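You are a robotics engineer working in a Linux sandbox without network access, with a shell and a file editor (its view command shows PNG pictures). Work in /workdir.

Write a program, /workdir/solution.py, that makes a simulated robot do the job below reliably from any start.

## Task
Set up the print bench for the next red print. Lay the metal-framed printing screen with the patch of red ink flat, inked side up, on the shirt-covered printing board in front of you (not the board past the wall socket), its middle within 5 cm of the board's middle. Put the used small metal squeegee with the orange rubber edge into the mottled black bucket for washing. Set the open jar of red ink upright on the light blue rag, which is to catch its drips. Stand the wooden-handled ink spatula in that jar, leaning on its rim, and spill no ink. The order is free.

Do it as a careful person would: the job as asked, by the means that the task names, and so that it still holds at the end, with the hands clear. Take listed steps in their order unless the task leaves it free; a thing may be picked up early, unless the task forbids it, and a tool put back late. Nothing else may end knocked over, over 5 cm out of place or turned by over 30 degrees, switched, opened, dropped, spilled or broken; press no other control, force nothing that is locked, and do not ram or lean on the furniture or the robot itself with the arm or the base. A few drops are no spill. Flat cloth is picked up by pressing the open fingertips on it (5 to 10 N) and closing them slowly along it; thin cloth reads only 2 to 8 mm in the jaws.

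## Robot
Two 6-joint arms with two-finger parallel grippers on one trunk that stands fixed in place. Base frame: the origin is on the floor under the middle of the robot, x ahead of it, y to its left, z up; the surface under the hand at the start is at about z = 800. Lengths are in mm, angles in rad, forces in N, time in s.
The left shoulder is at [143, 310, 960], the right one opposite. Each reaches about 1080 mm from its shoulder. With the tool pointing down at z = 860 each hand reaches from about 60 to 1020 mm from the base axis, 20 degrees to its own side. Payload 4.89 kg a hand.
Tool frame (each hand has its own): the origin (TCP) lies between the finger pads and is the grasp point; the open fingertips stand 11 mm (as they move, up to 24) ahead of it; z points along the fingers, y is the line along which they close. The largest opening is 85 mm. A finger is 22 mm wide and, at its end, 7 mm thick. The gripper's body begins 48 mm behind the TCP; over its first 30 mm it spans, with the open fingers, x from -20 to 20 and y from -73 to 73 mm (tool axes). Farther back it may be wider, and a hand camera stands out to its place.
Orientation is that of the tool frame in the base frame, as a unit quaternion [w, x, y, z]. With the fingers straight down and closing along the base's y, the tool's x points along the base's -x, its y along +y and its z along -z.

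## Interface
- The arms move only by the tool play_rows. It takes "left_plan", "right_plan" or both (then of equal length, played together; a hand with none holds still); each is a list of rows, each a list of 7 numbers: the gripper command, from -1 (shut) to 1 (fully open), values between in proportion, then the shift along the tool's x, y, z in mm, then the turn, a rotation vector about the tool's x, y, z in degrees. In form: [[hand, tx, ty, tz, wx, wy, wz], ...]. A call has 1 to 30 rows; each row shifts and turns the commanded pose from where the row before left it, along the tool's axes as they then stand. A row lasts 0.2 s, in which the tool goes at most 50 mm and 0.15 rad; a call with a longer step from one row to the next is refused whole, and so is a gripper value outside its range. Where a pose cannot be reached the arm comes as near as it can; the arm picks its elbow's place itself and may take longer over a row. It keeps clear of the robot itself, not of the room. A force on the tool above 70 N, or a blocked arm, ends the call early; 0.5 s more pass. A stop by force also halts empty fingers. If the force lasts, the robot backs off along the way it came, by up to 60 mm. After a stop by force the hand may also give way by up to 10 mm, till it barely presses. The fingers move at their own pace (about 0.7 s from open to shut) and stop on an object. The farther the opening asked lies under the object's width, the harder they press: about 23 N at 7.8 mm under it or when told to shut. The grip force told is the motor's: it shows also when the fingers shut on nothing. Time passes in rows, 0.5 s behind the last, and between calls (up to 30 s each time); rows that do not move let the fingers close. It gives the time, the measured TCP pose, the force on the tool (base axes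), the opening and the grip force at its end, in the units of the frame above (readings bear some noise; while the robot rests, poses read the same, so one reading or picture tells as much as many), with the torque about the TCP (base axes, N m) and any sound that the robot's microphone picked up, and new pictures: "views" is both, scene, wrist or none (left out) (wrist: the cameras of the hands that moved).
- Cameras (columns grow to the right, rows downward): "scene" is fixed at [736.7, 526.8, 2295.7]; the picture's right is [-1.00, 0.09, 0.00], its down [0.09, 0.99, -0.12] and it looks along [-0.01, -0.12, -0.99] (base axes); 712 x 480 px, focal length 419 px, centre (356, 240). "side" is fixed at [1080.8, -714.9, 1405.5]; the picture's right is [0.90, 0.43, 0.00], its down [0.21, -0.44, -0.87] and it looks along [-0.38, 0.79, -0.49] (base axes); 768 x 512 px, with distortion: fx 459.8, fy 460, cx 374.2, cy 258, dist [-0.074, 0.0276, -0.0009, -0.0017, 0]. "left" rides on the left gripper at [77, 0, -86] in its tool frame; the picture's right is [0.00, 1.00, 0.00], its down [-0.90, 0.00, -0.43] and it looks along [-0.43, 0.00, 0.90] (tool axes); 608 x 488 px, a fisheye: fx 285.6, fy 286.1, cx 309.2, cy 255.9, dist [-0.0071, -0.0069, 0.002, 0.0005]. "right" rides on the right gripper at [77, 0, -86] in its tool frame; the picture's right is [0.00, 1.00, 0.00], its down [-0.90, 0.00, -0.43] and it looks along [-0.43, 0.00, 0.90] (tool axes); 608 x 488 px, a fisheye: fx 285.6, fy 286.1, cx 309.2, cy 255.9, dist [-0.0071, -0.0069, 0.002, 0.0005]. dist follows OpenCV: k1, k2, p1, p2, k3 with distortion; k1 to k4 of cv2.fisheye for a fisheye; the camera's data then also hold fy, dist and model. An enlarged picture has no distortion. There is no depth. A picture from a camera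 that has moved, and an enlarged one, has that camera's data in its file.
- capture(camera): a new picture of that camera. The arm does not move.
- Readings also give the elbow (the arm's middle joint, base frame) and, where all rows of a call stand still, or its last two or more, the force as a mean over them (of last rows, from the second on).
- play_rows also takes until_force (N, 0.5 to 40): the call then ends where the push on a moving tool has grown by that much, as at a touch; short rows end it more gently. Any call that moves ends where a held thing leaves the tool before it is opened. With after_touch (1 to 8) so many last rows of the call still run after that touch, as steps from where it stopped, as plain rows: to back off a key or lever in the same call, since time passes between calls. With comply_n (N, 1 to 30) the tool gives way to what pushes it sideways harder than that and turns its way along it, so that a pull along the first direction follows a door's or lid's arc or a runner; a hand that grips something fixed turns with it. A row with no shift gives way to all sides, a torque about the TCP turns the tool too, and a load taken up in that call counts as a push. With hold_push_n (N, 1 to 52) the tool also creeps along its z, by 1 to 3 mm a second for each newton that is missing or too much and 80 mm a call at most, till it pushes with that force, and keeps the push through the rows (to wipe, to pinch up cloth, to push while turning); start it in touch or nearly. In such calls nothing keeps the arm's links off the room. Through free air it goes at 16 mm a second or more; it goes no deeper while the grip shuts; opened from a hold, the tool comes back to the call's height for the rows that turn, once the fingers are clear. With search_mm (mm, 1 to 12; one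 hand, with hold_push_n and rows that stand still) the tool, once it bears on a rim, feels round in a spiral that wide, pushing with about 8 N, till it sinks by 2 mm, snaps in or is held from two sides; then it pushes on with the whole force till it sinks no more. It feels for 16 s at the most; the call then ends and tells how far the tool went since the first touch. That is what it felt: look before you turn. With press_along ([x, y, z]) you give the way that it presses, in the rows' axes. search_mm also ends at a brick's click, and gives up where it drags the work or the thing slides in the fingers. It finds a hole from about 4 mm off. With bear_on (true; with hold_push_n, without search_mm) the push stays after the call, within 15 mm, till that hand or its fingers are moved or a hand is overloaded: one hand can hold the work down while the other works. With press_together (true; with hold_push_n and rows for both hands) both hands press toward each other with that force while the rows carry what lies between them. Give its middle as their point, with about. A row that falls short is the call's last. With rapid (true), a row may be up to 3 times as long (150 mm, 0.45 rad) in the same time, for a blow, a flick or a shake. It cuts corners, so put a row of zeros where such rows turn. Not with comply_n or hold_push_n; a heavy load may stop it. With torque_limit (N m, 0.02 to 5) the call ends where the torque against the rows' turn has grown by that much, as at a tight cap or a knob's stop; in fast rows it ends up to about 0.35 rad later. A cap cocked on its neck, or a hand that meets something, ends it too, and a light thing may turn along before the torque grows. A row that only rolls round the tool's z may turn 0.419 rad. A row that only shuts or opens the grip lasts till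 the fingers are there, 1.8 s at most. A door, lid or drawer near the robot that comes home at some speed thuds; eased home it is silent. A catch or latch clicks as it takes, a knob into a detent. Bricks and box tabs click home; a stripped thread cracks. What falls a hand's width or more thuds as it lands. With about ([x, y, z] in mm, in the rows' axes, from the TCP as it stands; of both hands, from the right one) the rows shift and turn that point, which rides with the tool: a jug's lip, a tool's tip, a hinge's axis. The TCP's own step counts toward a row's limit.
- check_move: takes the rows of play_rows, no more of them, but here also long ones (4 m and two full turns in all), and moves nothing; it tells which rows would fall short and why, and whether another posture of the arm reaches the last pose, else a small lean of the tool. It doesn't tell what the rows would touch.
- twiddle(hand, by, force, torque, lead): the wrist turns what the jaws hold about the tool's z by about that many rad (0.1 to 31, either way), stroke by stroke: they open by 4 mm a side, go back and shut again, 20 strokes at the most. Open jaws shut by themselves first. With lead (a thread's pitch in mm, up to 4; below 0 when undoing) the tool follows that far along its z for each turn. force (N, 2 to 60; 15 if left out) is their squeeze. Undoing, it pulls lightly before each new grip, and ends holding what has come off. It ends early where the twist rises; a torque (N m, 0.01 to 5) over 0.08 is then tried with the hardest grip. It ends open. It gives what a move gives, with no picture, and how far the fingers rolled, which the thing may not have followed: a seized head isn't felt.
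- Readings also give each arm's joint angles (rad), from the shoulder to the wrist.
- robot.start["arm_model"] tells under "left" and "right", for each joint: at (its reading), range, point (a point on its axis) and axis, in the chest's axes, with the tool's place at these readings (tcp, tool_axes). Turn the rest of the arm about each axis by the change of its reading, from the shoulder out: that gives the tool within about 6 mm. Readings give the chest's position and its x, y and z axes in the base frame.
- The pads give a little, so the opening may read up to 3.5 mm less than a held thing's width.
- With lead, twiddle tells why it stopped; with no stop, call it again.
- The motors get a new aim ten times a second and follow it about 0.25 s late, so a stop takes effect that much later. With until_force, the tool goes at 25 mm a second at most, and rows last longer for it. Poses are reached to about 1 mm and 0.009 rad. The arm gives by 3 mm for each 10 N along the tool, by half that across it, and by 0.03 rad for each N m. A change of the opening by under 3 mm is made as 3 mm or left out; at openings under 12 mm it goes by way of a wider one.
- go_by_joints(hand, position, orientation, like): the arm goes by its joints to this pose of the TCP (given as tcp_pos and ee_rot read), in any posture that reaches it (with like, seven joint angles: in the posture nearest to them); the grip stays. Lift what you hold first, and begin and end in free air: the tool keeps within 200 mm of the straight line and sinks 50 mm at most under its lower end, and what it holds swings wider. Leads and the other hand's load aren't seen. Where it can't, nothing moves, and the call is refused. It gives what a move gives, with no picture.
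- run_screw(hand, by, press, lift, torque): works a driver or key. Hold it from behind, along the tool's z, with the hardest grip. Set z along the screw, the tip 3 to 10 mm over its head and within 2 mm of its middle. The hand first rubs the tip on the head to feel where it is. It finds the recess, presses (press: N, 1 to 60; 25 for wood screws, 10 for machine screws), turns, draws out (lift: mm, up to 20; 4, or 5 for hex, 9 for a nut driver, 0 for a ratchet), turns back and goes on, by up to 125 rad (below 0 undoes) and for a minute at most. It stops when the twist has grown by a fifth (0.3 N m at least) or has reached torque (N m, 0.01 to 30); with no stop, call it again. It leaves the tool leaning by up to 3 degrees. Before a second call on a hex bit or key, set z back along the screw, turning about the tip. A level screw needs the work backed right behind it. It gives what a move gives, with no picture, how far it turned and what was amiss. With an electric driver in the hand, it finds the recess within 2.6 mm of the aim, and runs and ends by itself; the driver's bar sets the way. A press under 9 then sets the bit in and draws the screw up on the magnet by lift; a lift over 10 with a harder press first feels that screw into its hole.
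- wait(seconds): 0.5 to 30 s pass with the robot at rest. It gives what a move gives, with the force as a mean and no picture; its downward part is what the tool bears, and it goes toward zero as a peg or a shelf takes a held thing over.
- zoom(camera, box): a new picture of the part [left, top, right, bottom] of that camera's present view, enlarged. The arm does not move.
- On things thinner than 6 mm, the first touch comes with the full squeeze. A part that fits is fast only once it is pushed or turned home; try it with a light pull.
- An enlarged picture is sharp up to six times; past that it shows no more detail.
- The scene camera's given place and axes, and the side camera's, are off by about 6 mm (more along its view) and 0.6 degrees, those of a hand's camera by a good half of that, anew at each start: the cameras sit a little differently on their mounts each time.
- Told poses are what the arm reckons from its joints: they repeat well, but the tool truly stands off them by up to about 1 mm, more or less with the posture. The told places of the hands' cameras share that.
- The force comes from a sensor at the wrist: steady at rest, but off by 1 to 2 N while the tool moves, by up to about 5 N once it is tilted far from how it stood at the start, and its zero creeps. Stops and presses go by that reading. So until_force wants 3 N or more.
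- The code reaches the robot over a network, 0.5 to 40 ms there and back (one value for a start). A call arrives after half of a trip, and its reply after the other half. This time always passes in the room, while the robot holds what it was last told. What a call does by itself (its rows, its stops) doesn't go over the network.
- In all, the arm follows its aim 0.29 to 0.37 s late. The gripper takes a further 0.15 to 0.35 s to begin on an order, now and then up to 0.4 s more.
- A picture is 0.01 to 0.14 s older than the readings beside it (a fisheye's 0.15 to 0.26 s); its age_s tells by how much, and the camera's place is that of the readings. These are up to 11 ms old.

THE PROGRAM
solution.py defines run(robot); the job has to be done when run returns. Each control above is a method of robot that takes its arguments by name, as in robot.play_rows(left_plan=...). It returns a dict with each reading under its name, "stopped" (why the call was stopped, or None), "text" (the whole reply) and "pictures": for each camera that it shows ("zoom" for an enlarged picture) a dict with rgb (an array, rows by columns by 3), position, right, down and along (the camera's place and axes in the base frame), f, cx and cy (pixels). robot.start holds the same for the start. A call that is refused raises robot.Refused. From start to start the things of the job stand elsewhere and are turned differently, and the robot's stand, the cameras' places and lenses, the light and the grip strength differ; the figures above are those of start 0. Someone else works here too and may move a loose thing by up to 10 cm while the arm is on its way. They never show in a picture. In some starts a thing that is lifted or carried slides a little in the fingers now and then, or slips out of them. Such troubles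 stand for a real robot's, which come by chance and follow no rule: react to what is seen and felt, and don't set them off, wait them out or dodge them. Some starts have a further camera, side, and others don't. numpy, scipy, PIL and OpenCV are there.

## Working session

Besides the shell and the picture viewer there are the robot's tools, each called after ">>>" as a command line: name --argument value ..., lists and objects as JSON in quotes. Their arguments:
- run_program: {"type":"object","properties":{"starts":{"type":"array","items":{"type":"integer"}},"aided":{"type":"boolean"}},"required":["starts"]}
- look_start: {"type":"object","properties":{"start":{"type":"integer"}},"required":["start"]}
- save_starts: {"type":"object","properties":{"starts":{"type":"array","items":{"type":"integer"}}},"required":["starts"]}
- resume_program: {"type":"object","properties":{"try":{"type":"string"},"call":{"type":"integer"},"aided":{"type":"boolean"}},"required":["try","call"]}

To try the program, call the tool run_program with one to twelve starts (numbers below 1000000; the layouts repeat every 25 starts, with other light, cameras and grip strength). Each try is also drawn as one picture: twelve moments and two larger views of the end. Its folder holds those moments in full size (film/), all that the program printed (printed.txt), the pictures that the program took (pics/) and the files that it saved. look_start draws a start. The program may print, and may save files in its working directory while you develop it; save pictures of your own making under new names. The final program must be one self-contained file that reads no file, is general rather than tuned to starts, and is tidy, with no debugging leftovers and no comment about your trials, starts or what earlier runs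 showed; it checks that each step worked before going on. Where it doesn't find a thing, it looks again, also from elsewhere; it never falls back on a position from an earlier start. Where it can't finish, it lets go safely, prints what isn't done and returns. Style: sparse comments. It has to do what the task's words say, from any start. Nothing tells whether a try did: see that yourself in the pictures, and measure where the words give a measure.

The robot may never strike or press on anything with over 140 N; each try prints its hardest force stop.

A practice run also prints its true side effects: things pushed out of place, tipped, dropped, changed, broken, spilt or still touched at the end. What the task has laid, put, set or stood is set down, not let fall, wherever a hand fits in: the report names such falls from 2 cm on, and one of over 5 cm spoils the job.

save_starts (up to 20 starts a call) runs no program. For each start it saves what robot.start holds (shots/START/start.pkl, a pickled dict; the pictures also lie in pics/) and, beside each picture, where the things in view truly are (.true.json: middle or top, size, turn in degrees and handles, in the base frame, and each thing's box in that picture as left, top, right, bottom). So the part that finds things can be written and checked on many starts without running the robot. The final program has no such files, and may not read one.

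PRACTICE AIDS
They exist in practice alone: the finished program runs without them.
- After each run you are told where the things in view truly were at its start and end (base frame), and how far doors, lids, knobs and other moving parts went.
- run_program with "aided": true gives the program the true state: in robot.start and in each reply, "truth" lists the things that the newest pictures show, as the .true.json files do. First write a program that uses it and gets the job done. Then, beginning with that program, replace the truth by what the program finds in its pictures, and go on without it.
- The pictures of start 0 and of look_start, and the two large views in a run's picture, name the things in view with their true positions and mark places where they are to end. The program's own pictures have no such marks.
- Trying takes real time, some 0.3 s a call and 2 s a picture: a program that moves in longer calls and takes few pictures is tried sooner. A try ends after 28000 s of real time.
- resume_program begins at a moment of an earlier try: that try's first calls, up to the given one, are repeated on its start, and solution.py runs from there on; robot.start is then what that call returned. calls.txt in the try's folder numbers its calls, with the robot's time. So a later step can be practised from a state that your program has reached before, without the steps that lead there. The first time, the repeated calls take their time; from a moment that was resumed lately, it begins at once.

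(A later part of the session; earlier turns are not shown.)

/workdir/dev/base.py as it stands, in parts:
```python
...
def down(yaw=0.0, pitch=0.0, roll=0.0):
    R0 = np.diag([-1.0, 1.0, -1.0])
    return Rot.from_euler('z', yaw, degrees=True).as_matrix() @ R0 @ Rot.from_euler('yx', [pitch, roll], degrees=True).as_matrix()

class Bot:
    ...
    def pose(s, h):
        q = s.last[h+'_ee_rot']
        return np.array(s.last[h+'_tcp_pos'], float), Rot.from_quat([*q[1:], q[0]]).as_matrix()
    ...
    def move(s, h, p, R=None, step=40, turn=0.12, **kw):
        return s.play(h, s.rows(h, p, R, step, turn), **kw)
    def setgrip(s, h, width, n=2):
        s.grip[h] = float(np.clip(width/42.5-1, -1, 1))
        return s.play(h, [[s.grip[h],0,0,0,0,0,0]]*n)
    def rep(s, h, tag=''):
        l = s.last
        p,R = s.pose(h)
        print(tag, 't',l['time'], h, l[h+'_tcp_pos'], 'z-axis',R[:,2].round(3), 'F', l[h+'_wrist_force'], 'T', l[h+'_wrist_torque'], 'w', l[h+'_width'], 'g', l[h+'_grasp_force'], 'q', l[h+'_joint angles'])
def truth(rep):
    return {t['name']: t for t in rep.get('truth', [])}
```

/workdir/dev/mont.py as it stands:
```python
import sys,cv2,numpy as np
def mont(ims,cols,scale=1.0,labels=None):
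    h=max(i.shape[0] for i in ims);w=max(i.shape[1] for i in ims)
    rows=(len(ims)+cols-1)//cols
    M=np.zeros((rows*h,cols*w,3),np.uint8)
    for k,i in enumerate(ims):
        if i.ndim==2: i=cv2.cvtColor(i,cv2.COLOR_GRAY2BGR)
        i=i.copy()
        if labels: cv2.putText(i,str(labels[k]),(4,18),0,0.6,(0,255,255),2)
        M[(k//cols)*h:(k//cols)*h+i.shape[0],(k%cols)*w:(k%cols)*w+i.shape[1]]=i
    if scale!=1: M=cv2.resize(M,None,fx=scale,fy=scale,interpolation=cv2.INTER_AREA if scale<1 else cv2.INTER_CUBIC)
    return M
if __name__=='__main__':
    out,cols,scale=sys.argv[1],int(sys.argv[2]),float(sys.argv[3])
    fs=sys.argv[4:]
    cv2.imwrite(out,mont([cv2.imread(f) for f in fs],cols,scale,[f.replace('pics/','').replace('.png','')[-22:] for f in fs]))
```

View /workdir/dev/m1.png

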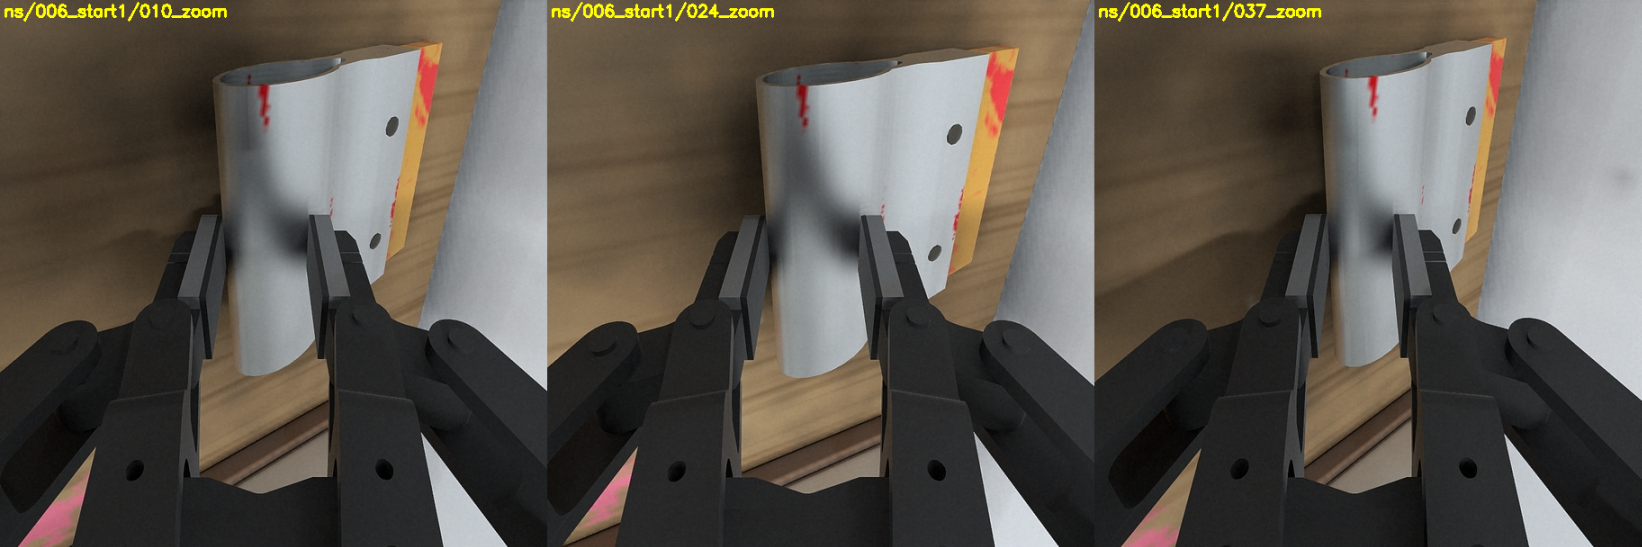

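```bash
cd /workdir; cat > dev/e5.py <<'E'
def show(b, name):
    t = truth(b.last).get(name)
    if t: print('   ', name, t['centre'], t['yaw'], t['tilt'], t['foot_top_z'])
    return t
def run(robot):
    b = Bot(robot)
    T = truth(robot.start)
    t = T['small squeegee']
    c = np.array(t['centre'])
    b.move('left', [c[0],c[1]-50,1050], down(0))
    for th, sh in ((27,0), (22,0), (27,5)):
        c = np.array(t['centre']); yaw = t['yaw']
        e = np.array([-np.sin(np.radians(yaw)), np.cos(np.radians(yaw)), 0]); Z = np.array([0,0,1.])
        R = down(yaw, 0, -th)
        if R[:,2]@e < 0: R = down(yaw, 0, th)
        a = np.radians(th); u = e*np.cos(a)+Z*np.sin(a)
        f = np.array([c[0],c[1],819.]) - (23-sh)*e
        g = f - 16.7*u - 23*R[:,2]
        b.move('left', g+[0,0,40], R); b.setgrip('left', 48)
        b.move('left', g+[0,0,8], R)
        r = b.move('left', g-[0,0,6], R, step=1, until_force=3); b.rep('left', 'touch %d %s'%(th, g.round(1)))
        b.setgrip('left', 0, 3); b.rep('left','shut'); t = show(b,'small squeegee')
        for k in range(6):
            b.move('left', b.pose('left')[0]+[0,0,16], None, step=8, views='wrist' if k in (2,5) else 'none'); b.rep('left','up'); t = show(b,'small squeegee') or t
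        b.last = robot.wait(seconds=10); b.rep('left','wait'); t = show(b,'small squeegee') or t
        b.move('left', g+[0,0,8], None, step=8); b.rep('left','down');
        b.setgrip('left', 48); b.move('left', g+[0,0,80], R, views='wrist'); t = show(b,'small squeegee') or t
E
cat dev/base.py dev/e5.py > solution.py
```

```text
(no output)
```

>>> run_program --starts '[1]' --aided true

```text
start 1: the program ran to its end; ended at 96 s after 46 calls; force stops 0; side effects: none; picture: runs/007_start1/film.png
truly, at the start (base frame, mm): inking screen middle [981.0, 730.0, 827.0], turned -90.0 degrees; left platen top [978.0, 90.0, 812.0], turned -90.0 degrees; small squeegee middle [488.0, 897.0, 810.0], turned 1.0 degrees; small bucket middle [488.0, 487.0, 880.0], turned 67.0 degrees; red ink jar middle [531.0, -256.0, 843.0], turned -164.0 degrees; wiping rag middle [500.0, 161.0, 802.0], its own corners [[395.0, 248.0, 800.0], [410.0, 57.0, 800.0], [601.0, 76.0, 800.0], [585.0, 265.0, 800.0]], 96% lying open; ink spatula middle [413.0, -150.0, 808.0], turned 0.0 degrees; red jar top [531.0, -256.0, 804.0], turned -164.0 degrees
truly, at the end (base frame, mm): inking screen middle [981.0, 730.0, 827.0], turned -90.0 degrees; left platen top [978.0, 90.0, 812.0], turned -90.0 degrees; small squeegee middle [485.0, 964.0, 810.0], turned 0.0 degrees; small bucket middle [488.0, 487.0, 880.0], turned 67.0 degrees; red ink jar middle [531.0, -256.0, 843.0], turned -164.0 degrees; wiping rag middle [500.0, 161.0, 802.0], its own corners [[395.0, 248.0, 800.0], [410.0, 57.0, 800.0], [601.0, 76.0, 800.0], [585.0, 265.0, 800.0]], 96% lying open; ink spatula middle [413.0, -150.0, 808.0], turned 0.0 degrees; red jar top [531.0, -256.0, 804.0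], turned -164.0 degrees
commanded pose now lies on the row's line, as far along as the tool got
touch 27 [489.  891.7 831.9] t 72.5 left [489.2, 891.1, 832.6] z-axis [-0.002  0.449 -0.893] F [1.0, -2.2, 0.6] T [0.28, 0.1, 0.05] w 48.5 g 0.0 q [-0.942, 0.539, 0.0, 1.96, 2.885, 1.84, -0.997]
shut t 74.1 left [489.6, 891.2, 835.6] z-axis [ 0.     0.468 -0.884] F [2.3, -3.8, 7.2] T [0.69, 0.28, 0.08] w 32.6 g 38.6 q [-0.937, 0.538, 0.0, 1.967, 2.908, 1.852, -0.995]
    small squeegee [489.0, 940.0, 811.0] 0.0 6 [793.0, 829.0]
up t 75.1 left [489.0, 892.1, 850.1] z-axis [ 0.002  0.464 -0.886] F [0.1, -3.0, 1.9] T [0.76, -0.02, -0.11] w 28.5 g 38.7 q [-0.941, 0.506, 0.0, 1.96, 2.868, 1.845, -0.998]
    small squeegee [488.0, 942.0, 818.0] 0.0 15 [792.0, 844.0]
up t 76.1 left [489.2, 892.0, 866.5] z-axis [ 0.002  0.466 -0.885] F [1.0, -1.3, 3.9] T [0.82, 0.12, -0.03] w 23.3 g 38.8 q [-0.939, 0.475, 0.0, 1.953, 2.833, 1.848, -0.997]
    small squeegee [488.0, 943.0, 826.0] 0.0 24 [793.0, 859.0]
up t 77.0 left [489.2, 892.1, 880.8] z-axis [ 0.002  0.457 -0.89 ] F [2.1, -1.9, 1.0] T [0.55, 0.27, 0.07] w 19.2 g 38.6 q [-0.941, 0.447, 0.0, 1.941, 2.782, 1.843, -0.995]
    small squeegee [488.0, 942.0, 833.0] 0.0 32 [793.0, 872.0]
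STOP stopped in row 2 (left hand): the held thing left the tool; the commanded pose is now the measured one
up t 78.1 left [489.1, 892.7, 896.6] z-axis [ 0.004  0.453 -0.892] F [-0.2, -2.1, -0.1] T [0.28, -0.07, -0.04] w 0.0 g 28.8 q [-0.944, 0.419, 0.0, 1.925, 2.735, 1.838, -0.995]
    small squeegee [485.0, 964.0, 810.0] 0.0 4 [794.0, 825.0]
up t 79.1 left [489.1, 892.8, 912.4] z-axis [ 0.004  0.453 -0.892] F [0.6, -1.7, -0.4] T [0.24, 0.04, 0.04] w 0.0 g 29.4 q [-0.944, 0.391, 0.0, 1.913, 2.697, 1.836, -0.997]
    small squeegee [485.0, 964.0, 810.0] 0.0 4 [794.0, 825.0]
up t 80.1 left [489.2, 892.6, 928.7] z-axis [ 0.004  0.453 -0.892] F [1.5, -2.3, -0.1] T [0.31, 0.15, 0.08] w 0.0 g 29.1 q [-0.944, 0.365, 0.0, 1.901, 2.655, 1.836, -0.997]
    small squeegee [485.0, 964.0, 810.0] 0.0 4 [794.0, 825.0]
wait t 90.6 left [489.1, 892.6, 928.5] z-axis [ 0.004  0.453 -0.892] F [1.2, -2.4, -0.1] T [0.33, 0.1, 0.06] w 0.0 g 29.3 q [-0.944, 0.365, 0.0, 1.901, 2.655, 1.836, -0.997]
    small squeegee [485.0, 964.0, 810.0] 0.0 4 [794.0, 825.0]
down t 93.6 left [489.5, 891.7, 840.4] z-axis [ 0.004  0.453 -0.892] F [0.2, -2.6, 0.7] T [0.29, 0.0, 0.0] w 0.0 g 29.4 q [-0.942, 0.524, 0.0, 1.958, 2.873, 1.838, -0.995]
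    small squeegee [485.0, 964.0, 810.0] 0.0 4 [794.0, 825.0]
```

```bash
cd /workdir; D=$(ls -d runs/* | tail -1); cut -c1-260 $D/printed.txt | sed 's/ q \[.*//' | grep -v ^STOP; python3 dev/mont.py dev/m1.png 3 0.8 $(ls $D/pics/*left.png | tail -9)
```

```text
touch 27 [488.8 848.7 831.9] t 11.4 left [489.0, 848.1, 832.6] z-axis [-0.009  0.449 -0.893] F [0.3, -2.4, 1.0] T [0.22, 0.02, 0.02] w 48.5 g 0.0
shut t 13.0 left [489.5, 848.7, 836.2] z-axis [-0.01   0.468 -0.884] F [0.6, -3.1, 5.7] T [0.82, 0.19, 0.08] w 31.8 g 38.4
    small squeegee [489.0, 899.0, 811.0] 1.0 6 [793.0, 829.0]
up t 14.0 left [489.0, 849.3, 850.0] z-axis [-0.01   0.462 -0.887] F [1.4, -1.6, 2.5] T [0.72, 0.2, -0.07] w 28.1 g 38.7
    small squeegee [489.0, 900.0, 818.0] 1.0 14 [792.0, 843.0]
up t 15.0 left [488.9, 849.4, 866.3] z-axis [-0.01   0.464 -0.886] F [0.2, -0.9, 2.6] T [0.76, 0.06, 0.02] w 21.8 g 39.0
    small squeegee [489.0, 902.0, 825.0] 1.0 23 [793.0, 858.0]
up t 16.0 left [488.8, 849.1, 881.4] z-axis [-0.012  0.457 -0.89 ] F [0.6, -1.9, 1.2] T [0.52, 0.0, -0.01] w 18.5 g 38.5
    small squeegee [488.0, 900.0, 833.0] 1.0 32 [793.0, 872.0]
up t 16.9 left [489.1, 849.4, 896.8] z-axis [-0.012  0.453 -0.891] F [0.0, -2.5, 0.1] T [0.31, -0.03, -0.03] w 0.0 g 31.5
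    small squeegee [491.0, 917.0, 810.0] 1.0 4 [794.0, 825.0]
up t 17.9 left [488.9, 849.1, 912.8] z-axis [-0.012  0.453 -0.891] F [0.5, -2.6, -0.3] T [0.36, 0.02, 0.0] w 0.0 g 31.7
    small squeegee [491.0, 917.0, 810.0] 1.0 4 [794.0, 825.0]
up t 18.9 left [488.7, 849.1, 929.0] z-axis [-0.012  0.453 -0.891] F [0.2, -2.6, -0.7] T [0.37, -0.01, -0.01] w 0.0 g 31.8
    small squeegee [491.0, 917.0, 810.0] 1.0 4 [794.0, 825.0]
wait t 29.4 left [488.7, 849.1, 929.0] z-axis [-0.012  0.453 -0.891] F [0.1, -2.4, -0.6] T [0.34, -0.02, -0.01] w 0.0 g 31.4
    small squeegee [491.0, 917.0, 810.0] 1.0 4 [794.0, 825.0]
down t 32.4 left [488.6, 848.8, 839.8] z-axis [-0.012  0.453 -0.891] F [0.3, -2.5, 0.0] T [0.33, 0.0, 0.01] w 0.0 g 31.9
    small squeegee [491.0, 917.0, 810.0] 1.0 4 [794.0, 825.0]
touch 22 [491.8 869.9 834.1] t 41.1 left [491.8, 870.2, 830.8] z-axis [-0.007  0.369 -0.929] F [0.3, -1.9, 0.5] T [0.23, -0.03, -0.01] w 48.5 g 0.1
shut t 42.9 left [492.1, 870.0, 835.3] z-axis [-0.01   0.394 -0.919] F [0.2, -2.3, 7.5] T [0.92, 0.0, -0.04] w 35.1 g 35.4
    small squeegee [491.0, 917.0, 811.0] 1.0 5 [794.0, 828.0]
up t 44.4 left [491.8, 870.1, 848.6] z-axis [-0.008  0.386 -0.922] F [0.5, -1.3, 3.0] T [0.63, 0.09, -0.04] w 30.0 g 33.2
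    small squeegee [491.0, 919.0, 817.0] 1.0 13 [792.0, 841.0]
up t 46.0 left [491.9, 870.2, 865.1] z-axis [-0.012  0.39  -0.921] F [0.4, -3.2, 4.8] T [0.86, 0.09, 0.02] w 24.8 g 30.8
    small squeegee [491.0, 920.0, 825.0] 1.0 22 [793.0, 857.0]
up t 47.6 left [491.8, 870.6, 880.2] z-axis [-0.012  0.379 -0.925] F [0.9, -1.7, 2.3] T [0.6, 0.13, -0.07] w 19.6 g 36.1
    small squeegee [491.0, 920.0, 832.0] 1.0 30 [793.0, 870.0]
up t 48.7 left [491.9, 870.8, 894.9] z-axis [-0.012  0.371 -0.929] F [0.4, -1.6, 0.1] T [0.21, 0.01, 0.0] w 9.6 g 0.1
    small squeegee [489.0, 928.0, 810.0] -1.0 4 [794.0, 826.0]
up t 49.7 left [492.2, 871.0, 910.8] z-axis [-0.012  0.373 -0.928] F [0.6, -1.6, -0.4] T [0.23, 0.05, 0.01] w 0.0 g 30.5
    small squeegee [489.0, 928.0, 810.0] -1.0 4 [794.0, 825.0]
up t 50.7 left [492.0, 870.6, 927.0] z-axis [-0.012  0.373 -0.928] F [0.0, -0.9, -0.6] T [0.15, -0.02, -0.03] w 0.0 g 30.0
    small squeegee [489.0, 928.0, 810.0] -1.0 4 [794.0, 825.0]
wait t 61.2 left [492.0, 870.6, 926.9] z-axis [-0.012  0.371 -0.929] F [-0.2, -1.2, -0.1] T [0.18, -0.05, -0.04] w 0.0 g 29.7
    small squeegee [489.0, 928.0, 810.0] -1.0 4 [794.0, 825.0]
down t 64.0 left [491.5, 870.1, 844.1] z-axis [-0.01   0.375 -0.927] F [-0.1, -2.6, 4.0] T [0.29, 0.09, 0.03] w 0.0 g 29.3
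    small squeegee [489.0, 935.0, 810.0] 0.0 4 [794.0, 825.0]
touch 27 [489.  891.7 831.9] t 72.5 left [489.2, 891.1, 832.6] z-axis [-0.002  0.449 -0.893] F [1.0, -2.2, 0.6] T [0.28, 0.1, 0.05] w 48.5 g 0.0
shut t 74.1 left [489.6, 891.2, 835.6] z-axis [ 0.     0.468 -0.884] F [2.3, -3.8, 7.2] T [0.69, 0.28, 0.08] w 32.6 g 38.6
    small squeegee [489.0, 940.0, 811.0] 0.0 6 [793.0, 829.0]
up t 75.1 left [489.0, 892.1, 850.1] z-axis [ 0.002  0.464 -0.886] F [0.1, -3.0, 1.9] T [0.76, -0.02, -0.11] w 28.5 g 38.7
    small squeegee [488.0, 942.0, 818.0] 0.0 15 [792.0, 844.0]
up t 76.1 left [489.2, 892.0, 866.5] z-axis [ 0.002  0.466 -0.885] F [1.0, -1.3, 3.9] T [0.82, 0.12, -0.03] w 23.3 g 38.8
    small squeegee [488.0, 943.0, 826.0] 0.0 24 [793.0, 859.0]
up t 77.0 left [489.2, 892.1, 880.8] z-axis [ 0.002  0.457 -0.89 ] F [2.1, -1.9, 1.0] T [0.55, 0.27, 0.07] w 19.2 g 38.6
    small squeegee [488.0, 942.0, 833.0] 0.0 32 [793.0, 872.0]
up t 78.1 left [489.1, 892.7, 896.6] z-axis [ 0.004  0.453 -0.892] F [-0.2, -2.1, -0.1] T [0.28, -0.07, -0.04] w 0.0 g 28.8
    small squeegee [485.0, 964.0, 810.0] 0.0 4 [794.0, 825.0]
up t 79.1 left [489.1, 892.8, 912.4] z-axis [ 0.004  0.453 -0.892] F [0.6, -1.7, -0.4] T [0.24, 0.04, 0.04] w 0.0 g 29.4
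    small squeegee [485.0, 964.0, 810.0] 0.0 4 [794.0, 825.0]
up t 80.1 left [489.2, 892.6, 928.7] z-axis [ 0.004  0.453 -0.892] F [1.5, -2.3, -0.1] T [0.31, 0.15, 0.08] w 0.0 g 29.1
    small squeegee [485.0, 964.0, 810.0] 0.0 4 [794.0, 825.0]
wait t 90.6 left [489.1, 892.6, 928.5] z-axis [ 0.004  0.453 -0.892] F [1.2, -2.4, -0.1] T [0.33, 0.1, 0.06] w 0.0 g 29.3
    small squeegee [485.0, 964.0, 810.0] 0.0 4 [794.0, 825.0]
down t 93.6 left [489.5, 891.7, 840.4] z-axis [ 0.004  0.453 -0.892] F [0.2, -2.6, 0.7] T [0.29, 0.0, 0.0] w 0.0 g 29.4
    small squeegee [485.0, 964.0, 810.0] 0.0 4 [794.0, 825.0]
```

View /workdir/dev/m1.png

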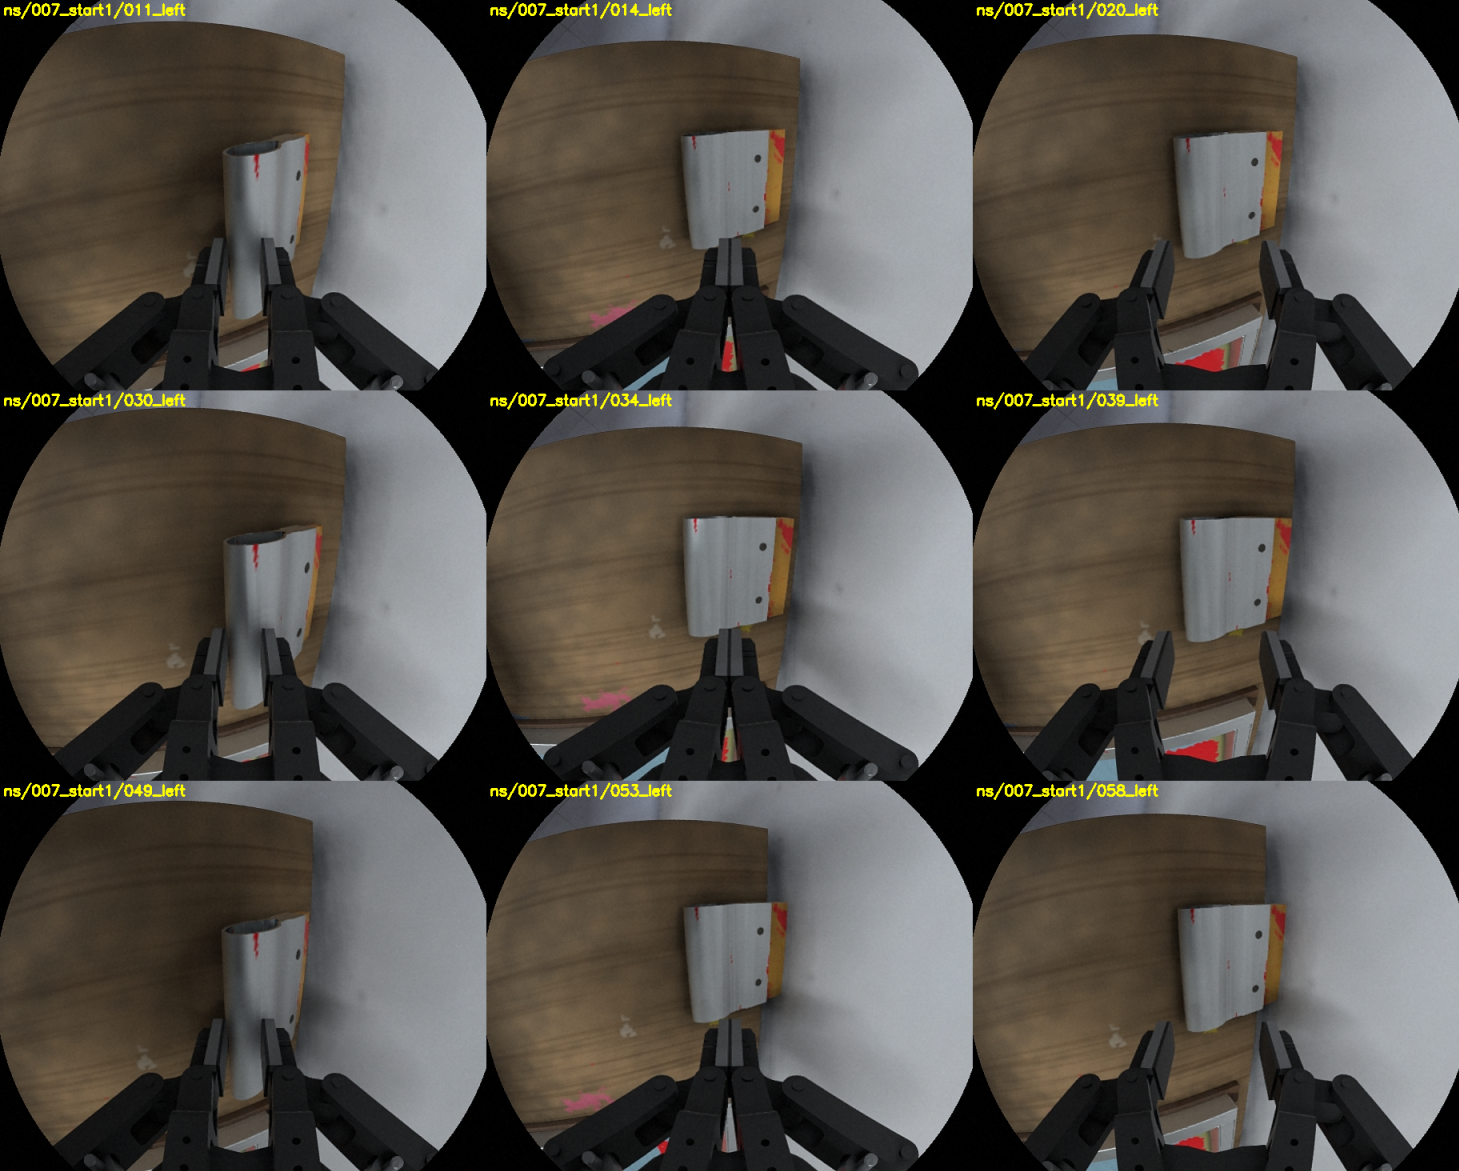

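```bash
cd /workdir; cat > dev/e6.py <<'E'
def show(b, name):
    t = truth(b.last).get(name)
    if t: print('   ', name, t['centre'], t['yaw'], t['tilt'], t['foot_top_z'])
    return t
def frame(z, y):
    z = np.array(z,float); z/=np.linalg.norm(z); y = np.array(y,float); y-=z*(y@z); y/=np.linalg.norm(y)
    return np.stack([np.cross(y,z),y,z],1)
def uv(a): return np.array([np.cos(np.radians(a)),np.sin(np.radians(a)),0.])
def run(robot):
    b = Bot(robot); h='left'
    T = truth(robot.start)
    t = T['small squeegee']; P = np.array(T['left platen']['top']); B=np.array(T['small bucket']['centre'])
    edge = P[0]-613; wall = P[1]+900
    c = np.array(t['centre']); c[2]=0
    spot = np.array([edge+140, wall-135, 0])
    R = frame([0,.26,-.97],[0,1,0])
    b.grip[h]=-1
    b.move(h, c+[0,-40,1050], R)
    tip = c+4*uv(t['yaw']+90)+[0,0,818]
    b.move(h, tip-24*R[:,2]+[0,0,15], R)
    b.move(h, tip-24*R[:,2]-[0,0,8], R, step=2, until_force=4); b.rep(h,'touch')
    p=b.pose(h)[0]
    b.move(h, p+spot-c, R, step=8, hold_push_n=8); b.rep(h,'dragged'); print(b.last['text'][:300])
    b.move(h, b.pose(h)[0]+[0,0,60], R, views='wrist'); t=show(b,'small squeegee')
    c = np.array(t['centre']); c[2]=0
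    d = (-t['yaw']+90)%180-90
    y0 = 90-d
    b.grip[h]=70/42.5-1
    tip = c+4*uv(t['yaw']+90)+[0,0,818]
    b.move(h, tip+[0,0,50], down(y0))
    b.move(h, tip+[0,0,30], down(y0))
    b.move(h, tip+[0,0,5], down(y0), step=2, until_force=4); b.rep(h,'touch')
    p=b.pose(h)[0]
    b.move(h, p, down(90), turn=0.08, hold_push_n=8); b.rep(h,'turned'); show(b,'small squeegee')
    b.move(h, [edge+55,p[1],b.pose(h)[0][2]], down(90), step=8, hold_push_n=8); b.rep(h,'dragged');show(b,'small squeegee')
    b.grip[h]=-1+20/42.5
    b.move(h, b.pose(h)[0]+[0,0,30], None, step=15); 
    tip=np.array([edge+45,p[1],818])
    b.move(h, tip+[0,0,40], None); b.move(h, tip+[0,0,5], None, step=2, until_force=4); b.rep(h,'touch')
    b.move(h, b.pose(h)[0]+[-35,0,0], None, step=6, hold_push_n=8); b.rep(h,'dragged');show(b,'small squeegee')
    b.move(h, b.pose(h)[0]+[0,0,100], None, views='both'); t=show(b,'small squeegee')
    c = np.array(t['centre']); c[2]=0
    mid = c+4*uv(t['yaw']+90)
    for pit in (75,60,45):
        for sg in (1,-1):
            a=np.radians(pit); R = frame([np.sin(a),0,-np.cos(a)],[0,0,sg])
            rows=b.rows(h, mid+[-120,0,900], R, n=5); rows+=b.rows(h, mid+[-45,0,815], R, n=3, start=(mid+[-120,0,900],R))
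            print(pit,sg,R[:,0].round(1),robot.check_move(left_plan=rows)['text'][:400].replace('\n',' | '))
    a=np.radians(60); R = frame([np.sin(a),0,-np.cos(a)],[0,0,-1])
    f = mid+[-55+35,0,818.]
    up = -R[:,1]
    g = f - 16*up - 22*R[:,2]
    b.grip[h]=60/42.5-1
    b.move(h, g-60*R[:,2]+[0,0,30], R); b.move(h, g-50*R[:,2], R, views='wrist'); b.rep(h,'pre')
    b.move(h, g, R, step=10, until_force=6); b.rep(h,'in')
    b.setgrip(h,0,3); b.rep(h,'shut'); show(b,'small squeegee')
    for k in range(4):
        b.move(h, b.pose(h)[0]+[0,0,20], R, step=10, views='wrist' if k==3 else 'none'); b.rep(h,'up'); show(b,'small squeegee')
    b.move(h, [c[0]+60,c[1],1080], down(90)); b.rep(h,'hang'); show(b,'small squeegee')
    b.move(h, [B[0],B[1],1080], down(90), views='both'); b.rep(h,'over'); show(b,'small squeegee')
    b.move(h, [B[0],B[1],920], down(90), step=20, until_force=5);b.rep(h,'low')
    b.move(h, [B[0],B[1],860], down(90), step=3, until_force=4, views='wrist'); b.rep(h,'touch'); show(b,'small squeegee')
    b.setgrip(h,45); b.move(h, [B[0],B[1],1080], down(90), step=20, views='wrist'); show(b,'small squeegee')
E
cat dev/base.py dev/e6.py > solution.py
```

```text
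(no output)
```

>>> run_program --starts '[14,0]' --aided true

```text
start 14: the program ran to its end; ended at 60 s after 35 calls; force stops 0; side effects: none; picture: runs/008_start14/film.png
truly, at the start (base frame, mm): inking screen middle [881.0, 530.0, 827.0], turned -90.0 degrees; left platen top [878.0, -110.0, 812.0], turned -90.0 degrees; small squeegee middle [439.0, 718.0, 810.0], turned 175.0 degrees; small bucket middle [367.0, 287.0, 880.0], turned -176.0 degrees; red ink jar middle [388.0, -223.0, 843.0], turned 83.0 degrees; wiping rag middle [400.0, -39.0, 802.0], its own corners [[295.0, 48.0, 800.0], [310.0, -143.0, 800.0], [501.0, -124.0, 800.0], [485.0, 65.0, 800.0]], 96% lying open; ink spatula middle [313.0, -350.0, 808.0], turned 0.0 degrees; red jar top [388.0, -223.0, 804.0], turned 83.0 degrees
truly, at the end (base frame, mm): inking screen middle [881.0, 530.0, 827.0], turned -90.0 degrees; left platen top [878.0, -110.0, 812.0], turned -90.0 degrees; small squeegee middle [288.0, 662.0, 810.0], turned 175.0 degrees; small bucket middle [371.0, 290.0, 880.0], turned -179.0 degrees; red ink jar middle [388.0, -223.0, 843.0], turned 83.0 degrees; wiping rag middle [400.0, -39.0, 802.0], its own corners [[295.0, 48.0, 800.0], [310.0, -143.0, 800.0], [501.0, -124.0, 800.0], [485.0, 65.0, 800.0]], 96% lying open; ink spatula middle [313.0, -350.0, 808.0], turned 0.0 degrees; red jar top [388.0, -223.0, 804.0], turned 83.0 degrees
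t the base axes)
pre t 32.2 left [227.3, 657.6, 903.8] z-axis [ 0.548  0.003 -0.837] F [1.1, 0.9, -0.7] T [-0.13, 0.08, 0.01] w 60.5 g 0.0 q [-2.018, -0.63, 0.0, 2.649, 1.745, 1.054, -0.51]
in t 33.1 left [227.3, 657.6, 903.8] z-axis [ 0.548  0.003 -0.837] F [1.1, 0.7, -1.3] T [-0.1, 0.02, 0.02] w 60.5 g 0.0 q [-2.018, -0.63, 0.0, 2.649, 1.745, 1.054, -0.51]
shut t 35.1 left [227.3, 657.6, 903.8] z-axis [ 0.548  0.003 -0.837] F [1.0, 1.0, -1.1] T [-0.15, 0.04, 0.0] w 0.0 g 25.7 q [-2.018, -0.63, 0.0, 2.649, 1.745, 1.054, -0.51]
    small squeegee [288.0, 662.0, 810.0] 175.0 4 [794.0, 825.0]
up t 36.0 left [227.3, 657.6, 903.8] z-axis [ 0.548  0.003 -0.837] F [0.7, 0.7, -1.3] T [-0.1, -0.02, 0.03] w 0.0 g 25.0 q [-2.018, -0.63, 0.0, 2.649, 1.745, 1.054, -0.51]
    small squeegee [288.0, 662.0, 810.0] 175.0 4 [794.0, 825.0]
up t 36.9 left [227.3, 657.6, 903.8] z-axis [ 0.548  0.003 -0.837] F [1.2, 0.8, -0.8] T [-0.1, 0.08, 0.02] w 0.0 g 25.1 q [-2.018, -0.63, 0.0, 2.649, 1.745, 1.054, -0.51]
    small squeegee [288.0, 662.0, 810.0] 175.0 4 [794.0, 825.0]
up t 37.8 left [227.3, 657.6, 903.8] z-axis [ 0.548  0.003 -0.837] F [1.2, 1.0, -1.0] T [-0.14, 0.06, 0.01] w 0.0 g 24.7 q [-2.018, -0.63, 0.0, 2.649, 1.745, 1.054, -0.51]
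    small squeegee [288.0, 662.0, 810.0] 175.0 4 [794.0, 825.0]
up t 38.6 left [227.3, 657.6, 903.8] z-axis [ 0.548  0.003 -0.837] F [1.2, 0.9, -1.0] T [-0.14, 0.07, 0.01] w 0.0 g 24.8 q [-2.018, -0.63, 0.0, 2.649, 1.745, 1.054, -0.51]
    small squeegee [288.0, 662.0, 810.0] 175.0 4 [794.0, 825.0]
hang t 40.7 left [348.9, 661.1, 1080.3] z-axis [ 0.     0.003 -1.   ] F [-0.9, 0.4, 0.0] T [-0.07, -0.13, 0.01] w 0.0 g 24.2 q [-1.059, -0.333, 0.0, 2.004, 1.674, 1.573, 0.508]
    small squeegee [288.0, 662.0, 810.0] 175.0 4 [794.0, 825.0]
over t 43.4 left [366.1, 286.7, 1080.7] z-axis [ 0.     0.006 -1.   ] F [-0.2, 1.0, 0.3] T [-0.19, -0.01, 0.01] w 0.0 g 24.6 q [0.002, -0.45, 0.0, 2.072, 1.621, 1.576, 1.571]
    small squeegee [288.0, 662.0, 810.0] 175.0 4 [794.0, 825.0]
low t 50.5 left [368.0, 286.3, 919.8] z-axis [ 0.001 -0.007 -1.   ] F [-0.4, -0.3, 0.8] T [0.03, -0.06, 0.01] w 0.0 g 25.3 q [-0.005, -0.307, 0.0, 2.424, 2.119, 1.564, 1.569]
touch t 55.2 left [365.7, 286.4, 859.8] z-axis [ 0.001 -0.007 -1.   ] F [0.2, -0.1, -0.1] T [0.01, 0.03, 0.02] w 0.0 g 25.1 q [-0.007, -0.173, 0.0, 2.529, 2.358, 1.564, 1.567]
    small squeegee [288.0, 662.0, 810.0] 175.0 4 [794.0, 825.0]
    small squeegee [288.0, 662.0, 810.0] 175.0 4 [794.0, 825.0]

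start 0: the program ran to its end; ended at 67 s after 35 calls; force stops 0; side effects: none; picture: runs/008_start0/film.png
truly, at the start (base frame, mm): inking screen middle [931.0, 780.0, 827.0], turned -90.0 degrees; left platen top [928.0, 140.0, 812.0], turned -90.0 degrees; small squeegee middle [372.0, 896.0, 810.0], turned 149.0 degrees; small bucket middle [388.0, 639.0, 880.0], turned 86.0 degrees; red ink jar middle [366.0, 10.0, 843.0], turned 26.0 degrees; wiping rag middle [450.0, 211.0, 802.0], its own corners [[345.0, 298.0, 800.0], [360.0, 107.0, 800.0], [551.0, 126.0, 800.0], [535.0, 315.0, 800.0]], 96% lying open; ink spatula middle [363.0, -100.0, 808.0], turned 0.0 degrees; red jar top [366.0, 10.0, 804.0], turned 26.0 degrees
truly, at the end (base frame, mm): inking screen middle [931.0, 780.0, 827.0], turned -90.0 degrees; left platen top [928.0, 140.0, 812.0], turned -90.0 degrees; small squeegee middle [394.0, 777.0, 855.0], turned -47.0 degrees; small bucket middle [390.0, 593.0, 880.0], turned 79.0 degrees; red ink jar middle [366.0, 10.0, 843.0], turned 26.0 degrees; wiping rag middle [450.0, 211.0, 802.0], its own corners [[345.0, 298.0, 800.0], [360.0, 107.0, 800.0], [551.0, 126.0, 800.0], [535.0, 315.0, 800.0]], 96% lying open; ink spatula middle [363.0, -100.0, 808.0], turned 0.0 degrees; red jar top [366.0, 10.0, 804.0], turned 26.0 degrees
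g 0.0 q [-1.89, 0.445, 0.0, 2.152, 2.093, 0.606, -0.588]
in t 36.3 left [290.0, 910.9, 814.9] z-axis [ 0.866  0.004 -0.5  ] F [0.9, 1.9, -0.4] T [-0.16, 0.0, -0.21] w 60.5 g 0.1 q [-1.806, 0.525, 0.0, 2.18, 2.327, 0.567, -0.436]
shut t 38.2 left [288.0, 911.6, 816.6] z-axis [ 0.87   0.005 -0.493] F [-5.5, -1.1, 4.5] T [0.14, -0.12, -0.18] w 32.4 g 22.9 q [-1.812, 0.524, 0.0, 2.178, 2.309, 0.562, -0.459]
    small squeegee [338.0, 916.0, 812.0] 165.0 1 [799.0, 824.0]
up t 39.3 left [290.0, 911.3, 835.8] z-axis [ 0.868 -0.002 -0.497] F [0.3, 0.3, 3.3] T [0.01, -0.45, -0.15] w 25.7 g 22.6 q [-1.806, 0.475, 0.0, 2.169, 2.255, 0.567, -0.445]
    small squeegee [343.0, 917.0, 822.0] 165.0 10 [799.0, 846.0]
up t 40.4 left [291.0, 911.4, 855.7] z-axis [ 0.867  0.    -0.499] F [2.4, 0.8, 2.0] T [0.0, -0.42, -0.16] w 19.7 g 22.4 q [-1.803, 0.424, 0.0, 2.166, 2.208, 0.565, -0.443]
    small squeegee [344.0, 917.0, 833.0] 165.0 21 [798.0, 868.0]
up t 41.5 left [291.1, 911.8, 874.9] z-axis [ 0.858 -0.    -0.513] F [1.6, 1.4, -2.2] T [-0.13, 0.06, -0.13] w 16.1 g 23.0 q [-1.799, 0.375, 0.0, 2.155, 2.164, 0.581, -0.422]
    small squeegee [341.0, 918.0, 845.0] 165.0 30 [801.0, 889.0]
up t 42.6 left [291.2, 911.8, 895.4] z-axis [ 0.865 -0.005 -0.501] F [1.1, 1.5, -1.6] T [-0.13, 0.09, -0.17] w 16.1 g 23.2 q [-1.803, 0.333, 0.0, 2.14, 2.087, 0.571, -0.449]
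    small squeegee [341.0, 918.0, 866.0] 164.0 30 [823.0, 910.0]
hang t 46.0 left [398.5, 915.2, 1079.6] z-axis [ 0.004  0.007 -1.   ] F [-1.0, -0.4, -2.1] T [0.03, -0.13, -0.01] w 16.1 g 22.5 q [-1.197, 0.223, 0.0, 1.484, 1.716, 1.569, 0.377]
    small squeegee [399.0, 921.0, 1020.0] 91.0 90 [952.0, 1087.0]
STOP stopped in row 5 (left hand): the held thing left the tool; the commanded pose is now the measured one
over t 47.6 left [392.2, 745.9, 1080.8] z-axis [-0.003 -0.    -1.   ] F [-0.6, 0.2, 0.0] T [-0.02, -0.07, 0.0] w 0.0 g 18.5 q [-1.068, -0.096, 0.0, 1.822, 1.724, 1.573, 0.506]
    small squeegee [394.0, 777.0, 855.0] -1.0 91 [800.0, 910.0]
low t 56.2 left [388.7, 638.9, 920.1] z-axis [-0.001 -0.001 -1.   ] F [-0.4, -0.3, 0.0] T [0.05, -0.05, 0.01] w 0.0 g 18.2 q [-0.934, -0.124, 0.0, 2.288, 2.161, 1.571, 0.641]
touch t 62.0 left [389.2, 639.2, 859.1] z-axis [-0.001 -0.001 -1.   ] F [-0.1, -0.1, 0.2] T [0.0, -0.01, 0.01] w 0.0 g 18.4 q [-0.934, 0.005, 0.0, 2.374, 2.377, 1.571, 0.632]
    small squeegee [394.0, 777.0, 855.0] -47.0 90 [800.0, 910.0]
    small squeegee [394.0, 777.0, 855.0] -47.0 90 [800.0, 910.0]
```

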